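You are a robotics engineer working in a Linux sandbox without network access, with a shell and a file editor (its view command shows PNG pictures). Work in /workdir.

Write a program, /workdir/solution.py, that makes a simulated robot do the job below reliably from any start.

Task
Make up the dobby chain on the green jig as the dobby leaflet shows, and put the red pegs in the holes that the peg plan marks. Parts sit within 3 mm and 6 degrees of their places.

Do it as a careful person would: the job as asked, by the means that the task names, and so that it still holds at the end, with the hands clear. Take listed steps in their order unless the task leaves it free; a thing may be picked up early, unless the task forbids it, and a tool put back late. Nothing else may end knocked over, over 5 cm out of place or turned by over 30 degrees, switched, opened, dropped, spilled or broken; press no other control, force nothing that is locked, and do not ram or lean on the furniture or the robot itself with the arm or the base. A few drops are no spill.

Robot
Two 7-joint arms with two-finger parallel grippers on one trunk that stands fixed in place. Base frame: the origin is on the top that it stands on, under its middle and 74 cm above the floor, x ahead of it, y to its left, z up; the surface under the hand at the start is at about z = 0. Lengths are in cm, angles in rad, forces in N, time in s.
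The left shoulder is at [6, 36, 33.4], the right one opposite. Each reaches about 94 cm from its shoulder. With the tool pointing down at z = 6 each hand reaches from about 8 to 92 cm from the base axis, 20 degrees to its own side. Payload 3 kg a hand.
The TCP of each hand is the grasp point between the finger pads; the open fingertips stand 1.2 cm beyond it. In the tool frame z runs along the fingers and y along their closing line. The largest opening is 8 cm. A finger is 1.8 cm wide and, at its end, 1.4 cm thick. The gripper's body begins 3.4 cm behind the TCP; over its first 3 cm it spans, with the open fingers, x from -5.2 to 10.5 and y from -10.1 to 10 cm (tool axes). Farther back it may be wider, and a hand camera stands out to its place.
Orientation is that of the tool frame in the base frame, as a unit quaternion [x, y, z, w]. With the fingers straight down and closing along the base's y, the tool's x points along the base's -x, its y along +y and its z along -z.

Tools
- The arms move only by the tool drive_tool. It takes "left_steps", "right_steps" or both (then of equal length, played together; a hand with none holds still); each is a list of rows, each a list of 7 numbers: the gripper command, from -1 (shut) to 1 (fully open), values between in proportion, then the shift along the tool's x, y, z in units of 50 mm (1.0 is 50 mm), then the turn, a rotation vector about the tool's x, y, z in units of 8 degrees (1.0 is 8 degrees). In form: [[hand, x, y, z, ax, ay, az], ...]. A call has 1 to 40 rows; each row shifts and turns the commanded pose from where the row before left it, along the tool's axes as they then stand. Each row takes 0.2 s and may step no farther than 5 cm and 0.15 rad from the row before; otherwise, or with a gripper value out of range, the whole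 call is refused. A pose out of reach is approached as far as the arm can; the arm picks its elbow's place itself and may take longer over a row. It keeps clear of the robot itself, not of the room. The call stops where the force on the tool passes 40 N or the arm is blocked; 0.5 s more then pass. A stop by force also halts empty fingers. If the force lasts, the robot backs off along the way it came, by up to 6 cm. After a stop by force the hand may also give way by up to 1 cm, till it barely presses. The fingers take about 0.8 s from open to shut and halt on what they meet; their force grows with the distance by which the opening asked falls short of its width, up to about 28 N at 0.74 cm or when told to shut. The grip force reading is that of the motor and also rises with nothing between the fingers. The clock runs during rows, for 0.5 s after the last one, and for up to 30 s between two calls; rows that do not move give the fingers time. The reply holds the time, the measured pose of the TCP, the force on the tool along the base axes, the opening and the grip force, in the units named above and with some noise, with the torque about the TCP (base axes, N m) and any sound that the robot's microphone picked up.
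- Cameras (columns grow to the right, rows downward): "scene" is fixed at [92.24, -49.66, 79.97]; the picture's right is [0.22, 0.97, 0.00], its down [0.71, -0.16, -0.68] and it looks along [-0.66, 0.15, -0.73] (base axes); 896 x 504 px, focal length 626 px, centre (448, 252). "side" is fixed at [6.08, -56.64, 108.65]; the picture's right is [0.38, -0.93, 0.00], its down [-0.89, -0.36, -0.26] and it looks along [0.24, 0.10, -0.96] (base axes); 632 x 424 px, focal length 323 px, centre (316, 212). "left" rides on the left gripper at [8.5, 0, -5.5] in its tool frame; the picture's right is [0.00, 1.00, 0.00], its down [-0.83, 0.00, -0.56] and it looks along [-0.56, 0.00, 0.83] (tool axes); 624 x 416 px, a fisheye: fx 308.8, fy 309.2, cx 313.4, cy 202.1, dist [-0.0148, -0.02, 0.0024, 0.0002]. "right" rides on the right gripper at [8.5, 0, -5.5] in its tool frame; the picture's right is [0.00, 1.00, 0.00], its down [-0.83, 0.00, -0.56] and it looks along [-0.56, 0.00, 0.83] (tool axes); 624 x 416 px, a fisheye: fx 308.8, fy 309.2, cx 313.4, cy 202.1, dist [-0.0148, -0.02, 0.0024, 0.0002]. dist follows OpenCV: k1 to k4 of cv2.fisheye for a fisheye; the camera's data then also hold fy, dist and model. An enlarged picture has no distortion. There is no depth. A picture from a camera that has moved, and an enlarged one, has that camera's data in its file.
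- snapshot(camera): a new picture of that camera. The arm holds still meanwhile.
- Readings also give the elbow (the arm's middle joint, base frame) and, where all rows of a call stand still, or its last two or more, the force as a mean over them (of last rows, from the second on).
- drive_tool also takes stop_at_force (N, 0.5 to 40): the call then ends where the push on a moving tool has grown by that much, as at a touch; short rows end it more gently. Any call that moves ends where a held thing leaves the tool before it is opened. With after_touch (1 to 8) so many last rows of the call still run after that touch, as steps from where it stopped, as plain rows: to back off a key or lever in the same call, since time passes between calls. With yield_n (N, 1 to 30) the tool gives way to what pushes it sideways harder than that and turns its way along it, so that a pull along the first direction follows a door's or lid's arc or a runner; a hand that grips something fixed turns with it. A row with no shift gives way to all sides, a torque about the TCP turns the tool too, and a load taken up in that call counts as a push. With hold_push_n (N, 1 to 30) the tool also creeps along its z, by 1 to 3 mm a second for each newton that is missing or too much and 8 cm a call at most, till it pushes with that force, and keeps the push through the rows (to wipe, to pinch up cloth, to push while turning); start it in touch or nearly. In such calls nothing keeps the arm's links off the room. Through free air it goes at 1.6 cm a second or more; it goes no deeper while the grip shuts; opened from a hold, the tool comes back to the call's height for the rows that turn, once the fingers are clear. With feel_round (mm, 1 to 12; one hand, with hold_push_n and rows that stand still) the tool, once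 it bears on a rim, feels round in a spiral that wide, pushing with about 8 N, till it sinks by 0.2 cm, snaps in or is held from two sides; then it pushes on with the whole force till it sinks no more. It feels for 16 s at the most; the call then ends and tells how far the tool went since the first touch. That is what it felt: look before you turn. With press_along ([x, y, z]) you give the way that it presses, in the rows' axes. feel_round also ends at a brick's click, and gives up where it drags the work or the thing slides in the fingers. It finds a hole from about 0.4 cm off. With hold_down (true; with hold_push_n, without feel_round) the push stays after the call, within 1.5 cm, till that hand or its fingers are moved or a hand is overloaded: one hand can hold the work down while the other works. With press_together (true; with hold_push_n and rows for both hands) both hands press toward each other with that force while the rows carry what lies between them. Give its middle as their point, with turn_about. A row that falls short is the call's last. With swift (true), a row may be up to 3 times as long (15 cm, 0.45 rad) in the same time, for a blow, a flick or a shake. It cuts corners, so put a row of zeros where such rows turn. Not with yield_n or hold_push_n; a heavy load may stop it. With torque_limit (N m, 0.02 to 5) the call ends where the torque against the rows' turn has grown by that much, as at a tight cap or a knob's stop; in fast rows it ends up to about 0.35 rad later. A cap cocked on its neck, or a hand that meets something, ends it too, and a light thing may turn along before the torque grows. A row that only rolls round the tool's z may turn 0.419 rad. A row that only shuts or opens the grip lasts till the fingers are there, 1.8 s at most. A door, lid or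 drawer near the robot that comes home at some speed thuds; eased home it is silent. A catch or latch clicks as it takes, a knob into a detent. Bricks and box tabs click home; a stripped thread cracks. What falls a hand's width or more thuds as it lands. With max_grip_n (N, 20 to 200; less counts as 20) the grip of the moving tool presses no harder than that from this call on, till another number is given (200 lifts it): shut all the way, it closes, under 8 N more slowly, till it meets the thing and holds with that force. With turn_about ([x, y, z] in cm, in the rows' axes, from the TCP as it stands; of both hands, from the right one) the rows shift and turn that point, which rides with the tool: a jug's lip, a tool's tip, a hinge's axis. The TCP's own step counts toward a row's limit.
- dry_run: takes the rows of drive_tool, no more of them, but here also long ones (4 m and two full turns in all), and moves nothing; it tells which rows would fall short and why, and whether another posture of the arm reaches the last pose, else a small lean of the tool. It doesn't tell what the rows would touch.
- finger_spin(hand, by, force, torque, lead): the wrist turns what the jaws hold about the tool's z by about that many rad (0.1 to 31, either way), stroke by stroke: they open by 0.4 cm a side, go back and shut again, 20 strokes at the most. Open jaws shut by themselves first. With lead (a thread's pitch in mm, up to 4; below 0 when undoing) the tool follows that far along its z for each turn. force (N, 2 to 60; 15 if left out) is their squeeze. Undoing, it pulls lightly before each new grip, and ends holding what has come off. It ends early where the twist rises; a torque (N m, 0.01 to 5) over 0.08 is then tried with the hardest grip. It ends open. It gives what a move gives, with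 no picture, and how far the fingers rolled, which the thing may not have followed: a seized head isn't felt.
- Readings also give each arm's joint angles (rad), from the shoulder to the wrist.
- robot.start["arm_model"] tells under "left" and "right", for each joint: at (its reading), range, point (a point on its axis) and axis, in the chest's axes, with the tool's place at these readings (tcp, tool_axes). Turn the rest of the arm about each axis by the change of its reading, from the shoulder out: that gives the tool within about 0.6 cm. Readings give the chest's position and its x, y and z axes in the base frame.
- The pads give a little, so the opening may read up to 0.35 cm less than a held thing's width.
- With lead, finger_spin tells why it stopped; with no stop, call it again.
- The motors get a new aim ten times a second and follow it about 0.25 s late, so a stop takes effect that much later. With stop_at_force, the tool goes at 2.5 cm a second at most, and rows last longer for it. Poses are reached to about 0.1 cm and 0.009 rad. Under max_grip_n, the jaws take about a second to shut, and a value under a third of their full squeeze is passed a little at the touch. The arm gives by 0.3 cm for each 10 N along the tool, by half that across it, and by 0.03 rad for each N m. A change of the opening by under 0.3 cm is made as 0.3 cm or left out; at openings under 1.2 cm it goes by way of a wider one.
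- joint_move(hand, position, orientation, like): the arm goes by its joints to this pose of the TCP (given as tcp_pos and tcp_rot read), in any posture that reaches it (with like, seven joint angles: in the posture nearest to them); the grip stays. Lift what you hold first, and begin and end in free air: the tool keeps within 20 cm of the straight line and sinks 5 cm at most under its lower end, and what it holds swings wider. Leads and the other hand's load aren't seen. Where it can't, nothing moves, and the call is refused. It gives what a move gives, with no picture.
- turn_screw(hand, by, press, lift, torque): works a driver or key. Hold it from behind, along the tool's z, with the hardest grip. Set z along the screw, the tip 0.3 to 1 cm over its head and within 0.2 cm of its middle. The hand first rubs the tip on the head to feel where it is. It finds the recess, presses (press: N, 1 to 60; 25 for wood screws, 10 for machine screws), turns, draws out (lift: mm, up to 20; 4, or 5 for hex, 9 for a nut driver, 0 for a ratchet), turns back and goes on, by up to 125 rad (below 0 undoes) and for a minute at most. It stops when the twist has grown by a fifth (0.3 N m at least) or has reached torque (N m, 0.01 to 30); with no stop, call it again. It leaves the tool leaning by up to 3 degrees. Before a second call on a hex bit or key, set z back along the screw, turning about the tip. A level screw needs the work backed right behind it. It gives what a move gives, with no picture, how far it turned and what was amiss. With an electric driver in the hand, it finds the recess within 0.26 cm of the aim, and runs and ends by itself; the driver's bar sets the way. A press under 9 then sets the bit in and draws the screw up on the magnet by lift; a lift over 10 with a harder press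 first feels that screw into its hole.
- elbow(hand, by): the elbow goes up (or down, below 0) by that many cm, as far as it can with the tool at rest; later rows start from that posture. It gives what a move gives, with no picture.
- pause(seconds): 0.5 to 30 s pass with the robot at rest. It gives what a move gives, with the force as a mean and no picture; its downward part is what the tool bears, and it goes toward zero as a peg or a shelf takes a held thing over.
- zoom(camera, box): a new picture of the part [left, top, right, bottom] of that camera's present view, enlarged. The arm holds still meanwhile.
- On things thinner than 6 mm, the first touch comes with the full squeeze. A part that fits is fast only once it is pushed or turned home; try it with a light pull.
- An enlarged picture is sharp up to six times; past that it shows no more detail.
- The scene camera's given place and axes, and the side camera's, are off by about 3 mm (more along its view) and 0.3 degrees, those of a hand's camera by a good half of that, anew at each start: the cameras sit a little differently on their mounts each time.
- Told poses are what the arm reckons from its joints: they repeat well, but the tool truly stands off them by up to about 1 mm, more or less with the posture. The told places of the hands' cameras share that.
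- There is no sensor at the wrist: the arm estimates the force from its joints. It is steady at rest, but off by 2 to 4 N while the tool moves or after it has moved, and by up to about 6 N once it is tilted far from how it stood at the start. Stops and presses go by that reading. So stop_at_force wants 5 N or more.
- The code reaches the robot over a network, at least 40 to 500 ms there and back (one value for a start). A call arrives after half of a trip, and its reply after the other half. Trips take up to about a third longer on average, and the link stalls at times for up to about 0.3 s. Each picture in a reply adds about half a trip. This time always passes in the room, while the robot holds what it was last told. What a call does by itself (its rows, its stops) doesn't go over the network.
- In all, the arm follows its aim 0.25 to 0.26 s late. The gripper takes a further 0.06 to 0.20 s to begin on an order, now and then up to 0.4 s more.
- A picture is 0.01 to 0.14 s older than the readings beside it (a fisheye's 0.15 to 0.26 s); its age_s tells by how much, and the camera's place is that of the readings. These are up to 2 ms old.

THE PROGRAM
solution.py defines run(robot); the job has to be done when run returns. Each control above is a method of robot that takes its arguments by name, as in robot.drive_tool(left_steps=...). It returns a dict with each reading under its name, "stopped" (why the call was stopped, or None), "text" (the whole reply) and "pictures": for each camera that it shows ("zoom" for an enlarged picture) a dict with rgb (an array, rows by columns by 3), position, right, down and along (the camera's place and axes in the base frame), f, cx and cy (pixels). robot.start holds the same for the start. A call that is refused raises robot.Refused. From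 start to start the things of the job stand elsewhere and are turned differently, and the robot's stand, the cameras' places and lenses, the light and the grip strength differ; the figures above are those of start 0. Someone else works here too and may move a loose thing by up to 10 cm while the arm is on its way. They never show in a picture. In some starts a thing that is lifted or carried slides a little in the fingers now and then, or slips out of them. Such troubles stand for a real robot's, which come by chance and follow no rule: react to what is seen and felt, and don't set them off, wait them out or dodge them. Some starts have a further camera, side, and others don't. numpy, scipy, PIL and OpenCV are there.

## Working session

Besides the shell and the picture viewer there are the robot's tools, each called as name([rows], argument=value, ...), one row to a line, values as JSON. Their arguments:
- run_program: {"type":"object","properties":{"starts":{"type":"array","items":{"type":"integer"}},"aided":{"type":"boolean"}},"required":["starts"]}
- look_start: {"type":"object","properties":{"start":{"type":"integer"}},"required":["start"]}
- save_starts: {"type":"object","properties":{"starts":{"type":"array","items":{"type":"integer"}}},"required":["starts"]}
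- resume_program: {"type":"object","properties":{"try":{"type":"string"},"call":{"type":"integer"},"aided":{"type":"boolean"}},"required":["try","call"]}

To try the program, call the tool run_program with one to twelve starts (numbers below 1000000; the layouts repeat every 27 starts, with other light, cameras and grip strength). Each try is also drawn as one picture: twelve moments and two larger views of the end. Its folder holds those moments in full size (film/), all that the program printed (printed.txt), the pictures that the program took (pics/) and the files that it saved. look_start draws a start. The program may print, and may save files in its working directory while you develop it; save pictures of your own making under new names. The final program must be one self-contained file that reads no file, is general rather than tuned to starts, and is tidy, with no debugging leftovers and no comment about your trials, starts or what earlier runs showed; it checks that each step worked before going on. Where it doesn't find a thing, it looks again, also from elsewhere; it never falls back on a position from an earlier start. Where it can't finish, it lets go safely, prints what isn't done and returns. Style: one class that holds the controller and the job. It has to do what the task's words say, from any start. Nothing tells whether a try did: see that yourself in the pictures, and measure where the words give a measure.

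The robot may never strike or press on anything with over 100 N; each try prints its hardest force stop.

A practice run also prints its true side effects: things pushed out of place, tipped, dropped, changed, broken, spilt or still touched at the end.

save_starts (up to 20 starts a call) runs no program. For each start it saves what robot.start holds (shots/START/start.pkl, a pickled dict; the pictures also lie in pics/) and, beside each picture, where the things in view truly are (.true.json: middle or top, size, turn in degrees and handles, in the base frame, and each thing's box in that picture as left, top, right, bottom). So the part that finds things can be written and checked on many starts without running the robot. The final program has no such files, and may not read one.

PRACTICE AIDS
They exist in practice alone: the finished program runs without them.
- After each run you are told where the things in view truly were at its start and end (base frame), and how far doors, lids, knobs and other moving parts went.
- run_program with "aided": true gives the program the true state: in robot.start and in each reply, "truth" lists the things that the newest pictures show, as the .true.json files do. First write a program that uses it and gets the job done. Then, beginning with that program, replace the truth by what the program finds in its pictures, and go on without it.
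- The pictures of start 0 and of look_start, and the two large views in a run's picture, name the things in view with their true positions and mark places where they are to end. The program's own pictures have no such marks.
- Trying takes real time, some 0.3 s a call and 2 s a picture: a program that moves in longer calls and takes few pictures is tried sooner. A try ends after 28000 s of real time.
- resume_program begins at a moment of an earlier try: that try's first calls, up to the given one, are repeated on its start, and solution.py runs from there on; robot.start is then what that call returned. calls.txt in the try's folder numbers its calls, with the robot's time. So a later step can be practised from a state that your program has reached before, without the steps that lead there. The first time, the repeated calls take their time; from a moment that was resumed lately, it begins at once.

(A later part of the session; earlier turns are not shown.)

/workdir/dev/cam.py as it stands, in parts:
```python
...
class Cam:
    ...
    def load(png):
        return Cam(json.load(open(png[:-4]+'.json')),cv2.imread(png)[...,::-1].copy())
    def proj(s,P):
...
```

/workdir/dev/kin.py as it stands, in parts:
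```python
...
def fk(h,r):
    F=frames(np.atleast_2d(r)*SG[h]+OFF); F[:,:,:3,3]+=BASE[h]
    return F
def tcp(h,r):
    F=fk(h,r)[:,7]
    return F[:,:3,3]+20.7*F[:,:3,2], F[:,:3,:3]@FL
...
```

View /workdir/dev/v.png

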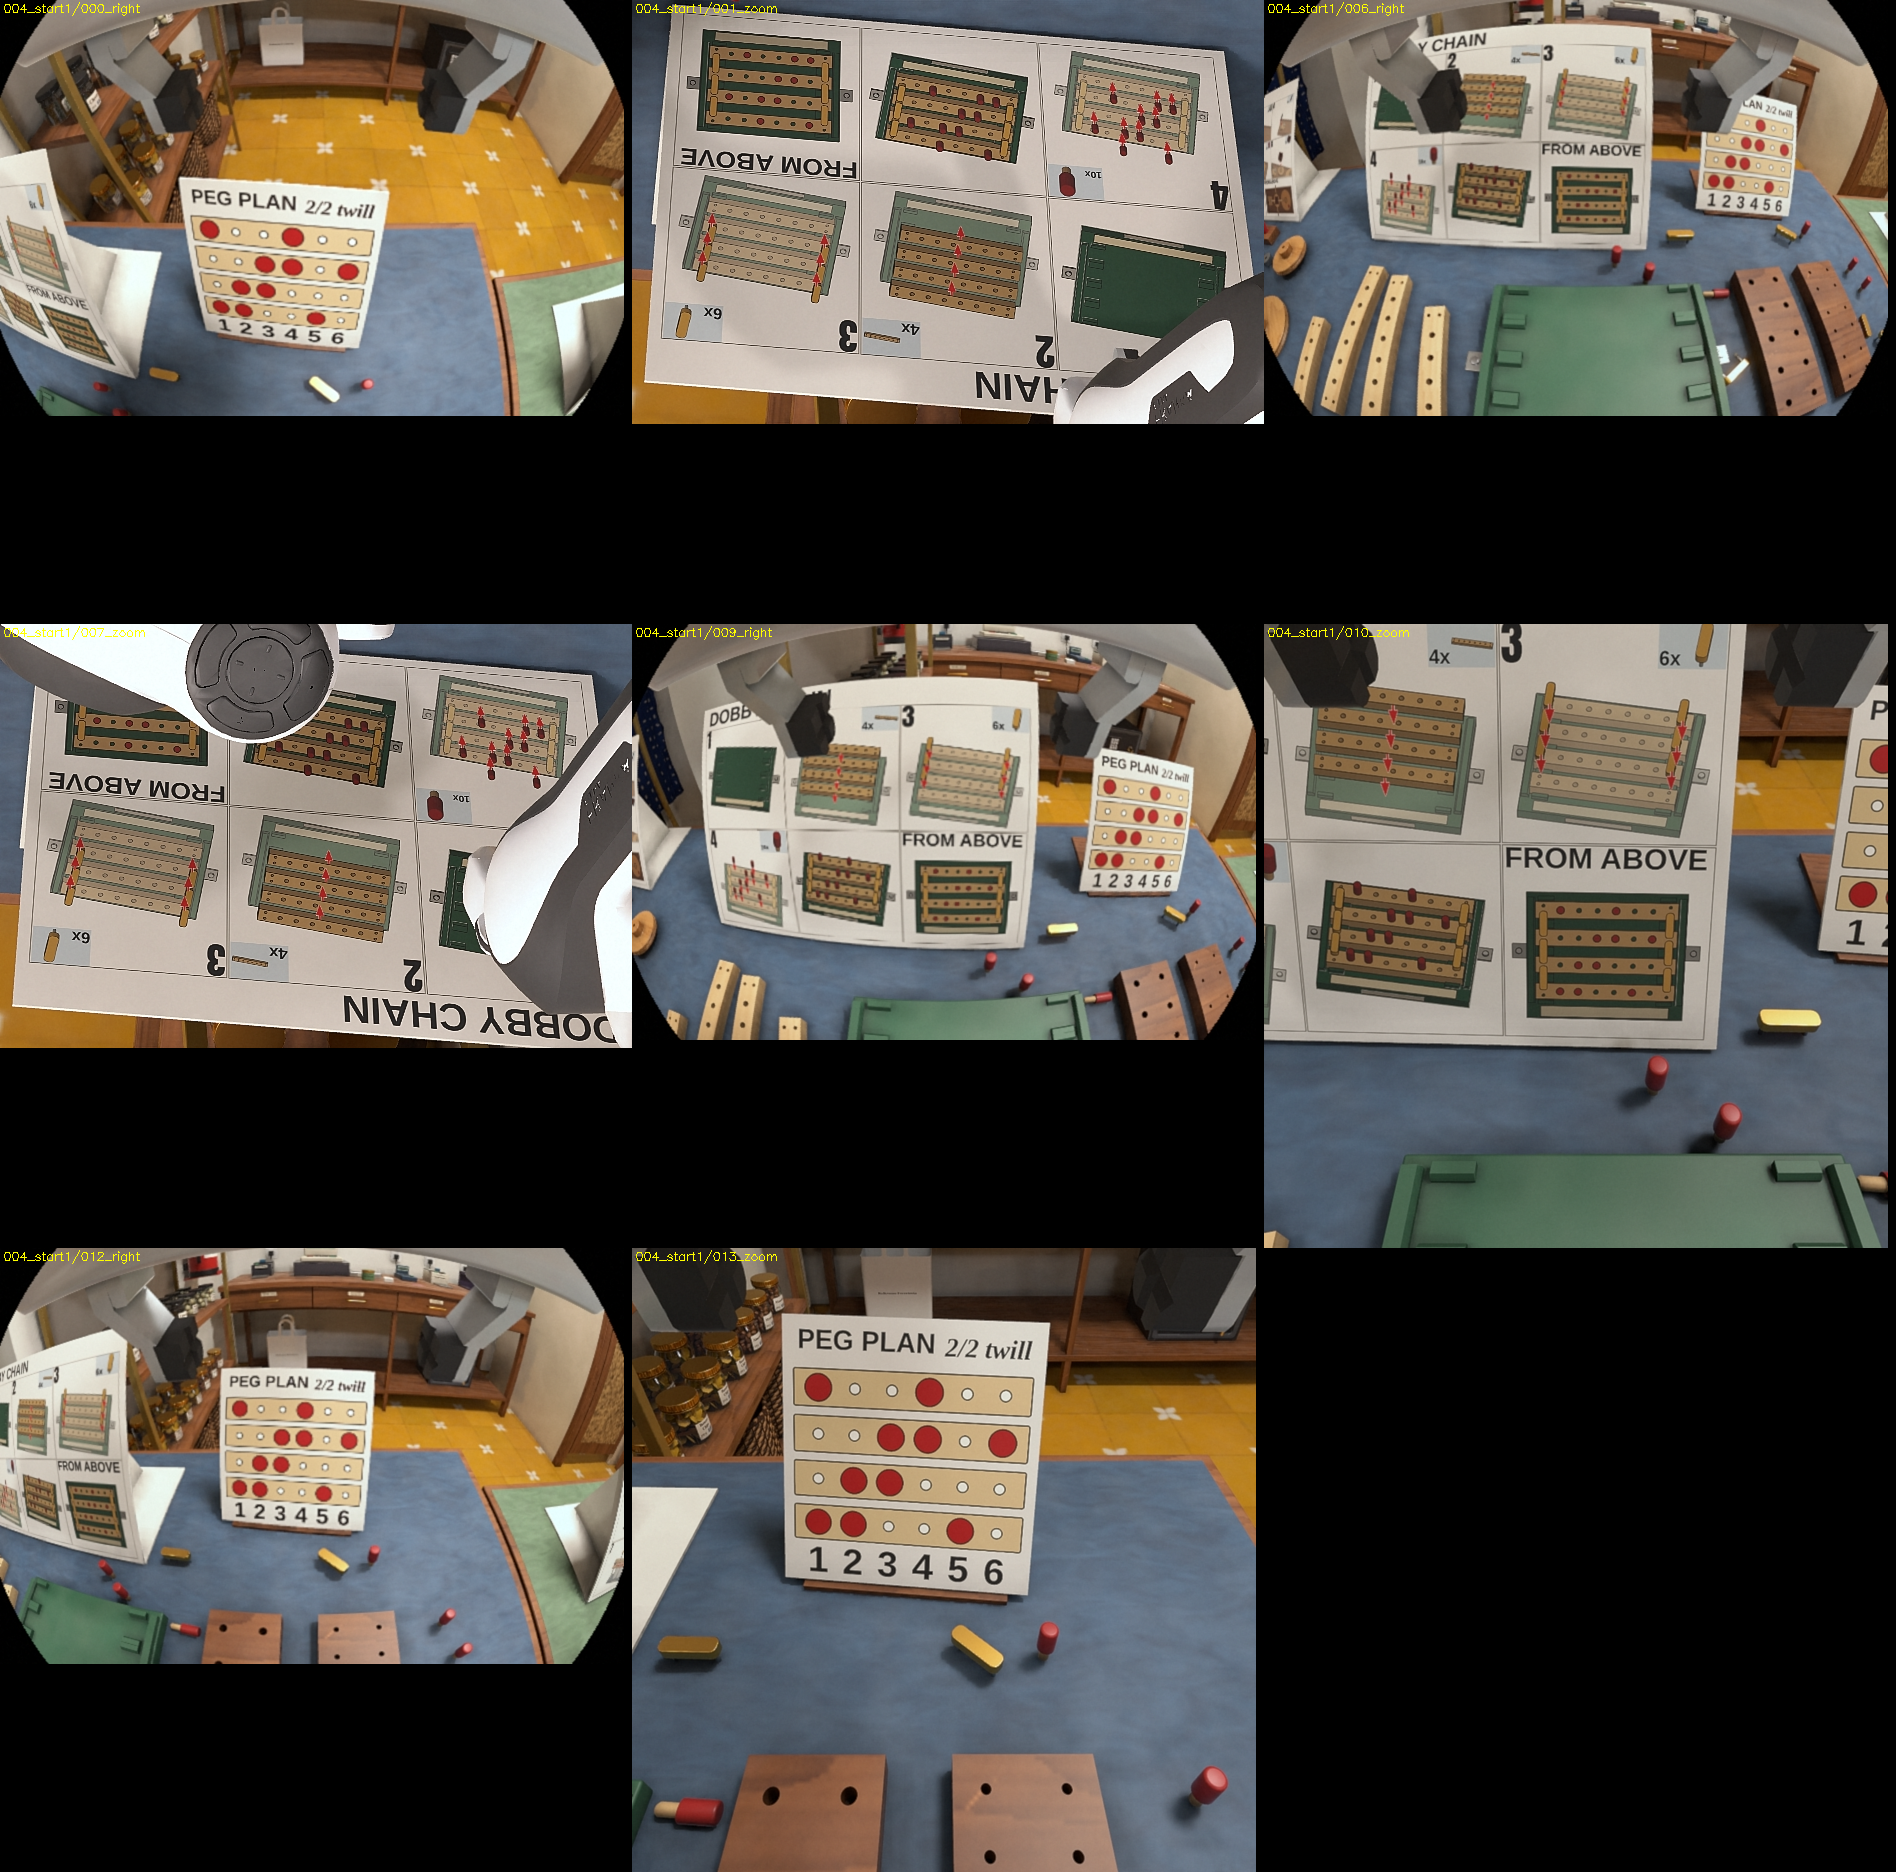

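View /workdir/dev/v2.png

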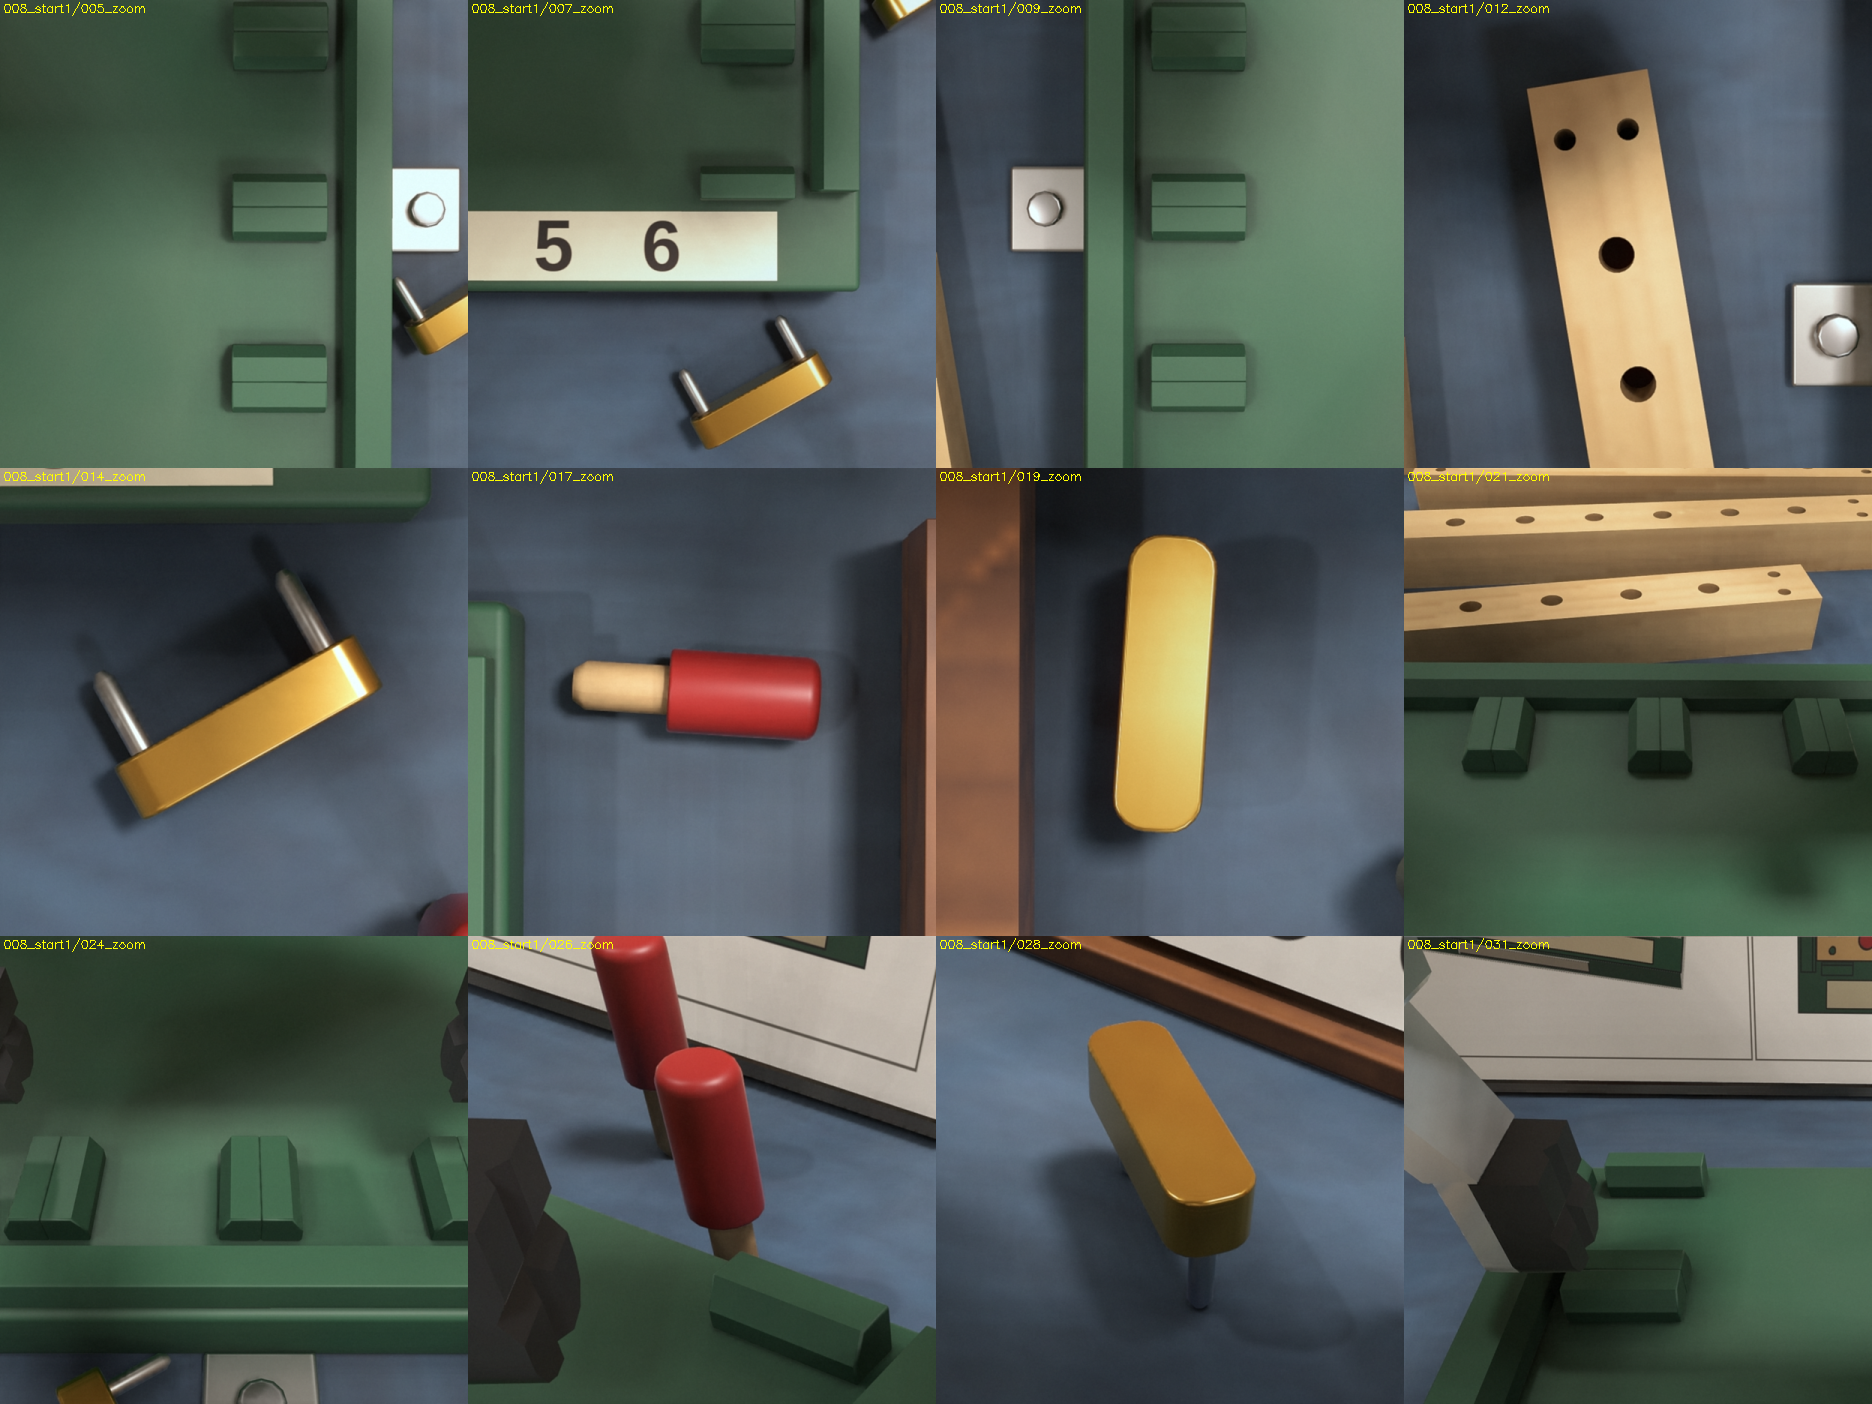

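```bash
cd /workdir; cat > dev/sph2.py <<'EOF'
import sys; sys.path.insert(0,'dev')
from cam import *
from kin import *
import pickle
ARM=np.array([
(0,0,0,3,7.3),(0,0,0,9,6.2),(0,-6,0,4,8.0),(0,-10,0,3,6.5),(0,-7,6,1,4),(0,-7,-6,1,4),(0,-12,5,1,4),(0,-12,-5,1,4),
(1,0,0,-17,5.7),(1,0,-1,-12,5.7),(1,0,-4,-6,5.3),(1,0,-7.5,0,5.7),(1,0,-3,0,5.7),
(2,0,0,3,5.7),(2,0,0,7.5,5.7),(2,0,-6,4,5.3),(2,0,-12,1,5.7),(2,0,-17,0,5.7),
(3,0,0,-10,5.7),(3,2,1,-6,5.5),(3,8.25,6,0,5.5),(3,8.25,2,0,5.5),(3,5,4,-3,5.3),
(4,0,0,2,5.5),(4,0,0,6,5.5),(4,-4,3,4,5.3),(4,-8.25,9.5,0,5.7),(4,-7,6,1,5.5),
(5,0,0,-22,5.7),(5,0,3,-18,5.0),(5,0,7,-14,3.8),(5,0,8.5,-10,3.5),(5,0,9,-6,3.8),(5,0,8,0,5.0),(5,0,5,0,5.0),
(6,0,0,1,4.8),(6,4.5,0,1,5.0),(6,8.8,4.0,0,5.2),(6,8.8,-1,0,4.6),(7,0,0,6,4.6),(7,4,4,7.5,3.2),(7,4,-4,7.5,1)],float)
def sph(h,q):
    F=fk('right',np.array(q))[0]
    P=np.array([(F[int(l)]@[x,y,z,1])[:3] for l,x,y,z,r in ARM])
    return P*[1,-1 if h=='left' else 1,1]
if __name__=='__main__':
  out=[]
  for s,n in [(4,'side'),(12,'scene'),(22,'scene'),(11,'scene')]:
    st=pickle.load(open(f'shots/{s}/start.pkl','rb')); c=Cam(st['pictures'][n]); im=c.rgb.copy()
    for h in ('left','right'):
        for P,(l,x,y,z,r) in zip(sph(h,st[h+'_joint angles']),ARM):
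            uv=c.proj(P[:3]); d=(P[:3]-c.p)@c.R[2]
            if np.isfinite(uv).all(): cv2.circle(im,tuple(np.round(uv).astype(int)),int(r/d*c.f),(0,200,0) if l==7 else (255,0,0) if l%2 else (0,0,255),1)
    out.append(cv2.copyMakeBorder(im,0,504-im.shape[0],0,896-im.shape[1],0))
  cv2.imwrite('dev/v.png',np.vstack([np.hstack(out[:2]),np.hstack(out[2:])])[...,::-1])
  for q,t,stp in pickle.load(open('runs/010_start11/guard.pkl','rb')):
    P=sph('right',q); p,R=tcp('right',np.array(q)); p=p[0];R=R[0]
    a=ARM[:,0]>=5; b=ARM[:,0]<=2
    D=np.linalg.norm(P[a][:,None]-P[b],axis=-1)-ARM[a,4][:,None]-ARM[b,4]
    i,j=np.unravel_index(D.argmin(),D.shape)
    H=np.array([(x,y,z) for x in (-2,2) for y in np.linspace(-10,10,9) for z in (-3.4,-7,-11)]+[(11,0,-5),(11,0,-8),(-5.2,0,-5),(-5.2,0,-8)])@R.T+p
    E=np.linalg.norm(H[:,None]-P[b],axis=-1)-ARM[b,4]
    print(np.round(q,2),np.round(p,1),'arm',round(D.min(),1),ARM[a][i],ARM[b][j],'hand',round(E.min(),1),t[:150],stp)
EOF
python3 dev/sph2.py; python3 -c "
import pickle
st=pickle.load(open('shots/0/start.pkl','rb'))
print(st['arm_model']); print(st['text'][:1500])"
```

```text
[ 0.11  0.13 -0.8   2.82 -2.72 -0.24 -1.94] [ 23.2 -46.1   7.8] arm 5.7 [6.  8.8 4.  0.  5.2] [ 1.   0.  -7.5  0.   5.7] hand 3.8 right hand would fall short: row 10, 11, 12, 13, 14, 15, 16, 17 (row 10: the arm would meet the robot's body; short by 1.0 cm and 0.0 rad; no clear po None
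[-1.36  0.07  0.77  2.94  2.82 -0.15  1.29] [ 17.3 -46.7   7.1] arm 2.0 [6.  8.8 4.  0.  5.2] [2.  0.  0.  7.5 5.7] hand 2.7 right hand would fall short: row 14, 15, 16, 17 (row 14: the arm would meet the robot's body; short by 0.5 cm and 0.0 rad; no clear posture reaches th None
[ 0.46  0.08 -1.41  2.83 -2.88 -0.3   1.84] [ 18.8 -50.5   9.9] arm 1.4 [6.  8.8 4.  0.  5.2] [ 1.   0.  -7.5  0.   5.7] hand 4.4 right hand would fall short: row 11, 12, 13, 14, 15, 16, 17 (row 11: the arm would meet the robot's body; short by 1.0 cm and 0.0 rad; no clear postur None
[-0.99  0.09  1.3   2.86  2.79 -0.27 -3.21] [ 24.3 -32.9   9. ] arm 1.2 [6.  8.8 4.  0.  5.2] [2.  0.  0.  7.5 5.7] hand 5.1 right hand would fall short: row 12, 13, 14, 15, 16, 17, 18 (row 12: the arm would meet the robot's body; short by 0.9 cm and 0.0 rad; no clear postur None
[-2.1   0.07  1.15  2.88  2.88 -0.24  0.23] [ 14.6 -51.4   8.6] arm 0.9 [6.  8.8 4.  0.  5.2] [2.  0.  0.  7.5 5.7] hand 6.8 right hand would fall short: row 13, 14, 15, 16, 17, 18 (row 13: the arm would meet the robot's body; short by 1.0 cm and 0.0 rad; no clear posture re None
[ 0.81  0.08 -0.99  2.84 -2.88 -0.27 -1.36] [ 25.  -37.4   8.9] arm 3.2 [6.  8.8 4.  0.  5.2] [ 1.   0.  -7.5  0.   5.7] hand 4.2 right hand would fall short: row 11, 12, 13, 14, 15, 16, 17 (row 11: the arm would meet the robot's body; short by 1.0 cm and 0.0 rad; no clear postur None
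[ 0.06  0.08  0.7   2.94  2.75 -0.14  0.64] [ 19.3 -27.6   6.8] arm 3.0 [6.  8.8 4.  0.  5.2] [2.  0.  0.  7.5 5.7] hand 4.7 right hand would fall short: row 14, 15, 16, 17 (row 14: the arm would meet the robot's body; short by 0.8 cm and 0.0 rad; no clear posture reaches th None
[ 1.64  0.11 -1.08  2.8  -2.8  -0.31  1.02] [ 22.  -23.    9.5] arm 4.3 [6.  8.8 4.  0.  5.2] [ 1.   0.  -7.5  0.   5.7] hand 4.1 right hand would fall short: row 10, 11, 12, 13, 14, 15, 16, 17, 18 (row 10: the arm would meet the robot's body; short by 0.9 cm and 0.0 rad; no clea None
[-0.19  0.19 -0.62  2.83 -2.54 -0.19  0.82] [ 22.6 -47.4   6. ] arm 7.3 [ 5.   0.   9.  -6.   3.8] [ 1.   0.  -7.5  0.   5.7] hand 4.0 right hand would fall short: row 10, 11, 12, 13, 14, 15, 16, 17 (row 10: the arm would meet the robot's body; short by 1.0 cm and 0.0 rad; no clear po None
[-0.53  0.11  1.04  2.8   2.8  -0.3  -0.94] [ 25.1 -28.2   9.3] arm 4.4 [6.  8.8 4.  0.  5.2] [2.  0.  0.  7.5 5.7] hand 4.7 right hand would fall short: row 10, 11, 12, 13, 14, 15, 16, 17, 18 (row 10: the arm would meet the robot's body; short by 0.9 cm and 0.0 rad; no clea None
[ 1.27  0.07 -1.18  2.85 -2.88 -0.28  0.08] [ 24.3 -32.2   9.2] arm 1.8 [6.  8.8 4.  0.  5.2] [ 1.   0.  -7.5  0.   5.7] hand 7.9 right hand would fall short: row 11, 12, 13, 14, 15, 16, 17 (row 11: the arm would meet the robot's body; short by 0.6 cm and 0.0 rad; no clear postur None
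[ 0.48  0.16 -0.61  2.87 -2.56 -0.17  1.34] [ 24.9 -34.2   6.1] arm 6.4 [ 5.   0.   9.  -6.   3.8] [ 1.   0.  -7.5  0.   5.7] hand 4.0 right hand would fall short: row 11, 12, 13, 14, 15, 16, 17 (row 11: the arm would meet the robot's body; short by 0.9 cm and 0.0 rad; no clear postur None
{'left': {'at': [0.63722, 0.35046, 0.10542, 1.59418, -0.03752, 1.20061, 0.75014], 'range': [[-2.86234, 2.86234], [-1.72788, 1.72788], [-2.86234, 2.86234], [0.10472, 3.03687], [-2.86234, 2.86234], [-0.57596, 3.12414], [-3.64774, 2.07694]], 'point': [[6.0, 36.0, 0.0], [6.0, 36.0, 0.0], [14.72, 29.55, 29.68], [20.4, 24.26, 26.87], [48.97, -1.94, 20.6], [48.97, -1.94, 20.6], [55.39, -7.93, 9.88]], 'axis': [[0.0, 0.0, -1.0], [0.595, 0.8037, 0.0], [-0.2759, 0.2042, -0.9392], [0.6711, 0.7405, -0.0361], [-0.6815, 0.6353, 0.3633], [0.6816, 0.7317, -0.0011], [0.002, -0.0004, 1.0]], 'slides': [False, False, False, False, False, False, False], 'tcp': [55.37, -7.93, -0.12], 'tool_axes': [[-1.0, -0.0003, 0.002], [-0.0003, 1.0, 0.0004], [-0.002, 0.0004, -1.0]]}, 'right': {'at': [-1.51372, -0.25517, -0.03508, 2.60176, -0.01257, 0.79255, -1.53816], 'range': [[-2.86234, 2.86234], [-1.72788, 1.72788], [-2.86234, 2.86234], [0.10472, 3.03687], [-2.86234, 2.86234], [-0.57596, 3.12414], [-3.64774, 2.07694]], 'point': [[6.0, -36.0, 0.0], [6.0, -36.0, 0.0], [5.55, -28.04, 30.58], [5.71, -36.02, 32.66], [6.66, -69.19, 11.65], [6.66, -69.19, 11.65], [6.94, -78.01, 0.97]], 'axis': [[0.0, 0.0, 1.0], [0.9984, 0.057, 0.0], [-0.0144, 0.252, 0.9676], [0.9997, 0.023, 0.0089], [0.0226, -0.7134, -0.7004], [0.9995, 0.0318, -0.0001], [0.0, -0.0022, -1.0]], 'slides': [False, False, False, False, False, False, False], 'tcp': [6.94, -78.03, -9.03], 'tool_axes': [[-1.0, 0.0009, 0.0], [0.0009, 1.0, -0.0022], [0.0, -0.0022, -1.0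]]}}
time: 0.0
left_tcp_pos: [55.37, -7.91, 33.29]
left_tcp_rot: [0.0, 1.0, 0.0, -0.001]
left_contact_force: [0.0, 0.0, 0.0]
left_wrist_torque: [0.0, 0.0, 0.0]
left_width: 8.0
left_grasp_force: 0.1
left_joint angles: [0.637, 0.351, 0.105, 1.593, -0.038, 1.201, 0.75]
left_elbow: [20.41, 24.3, 60.33]
right_tcp_pos: [6.95, -78.02, 24.37]
right_tcp_rot: [0.0, 1.0, -0.001, 0.0]
right_contact_force: [0.0, 0.0, 0.0]
right_wrist_torque: [0.0, 0.0, 0.0]
right_width: 8.0
right_grasp_force: 0.1
right_joint angles: [-1.513, -0.255, -0.035, 2.602, -0.012, 0.792, -1.538]
right_elbow: [5.69, -36.0, 66.1]
chest position: [0.01, 0.02, 33.42]
chest axes: [[1.0, 0.0, 0.0], [0.0, 1.0, 0.0], [0.0, 0.0, 1.0]]
```

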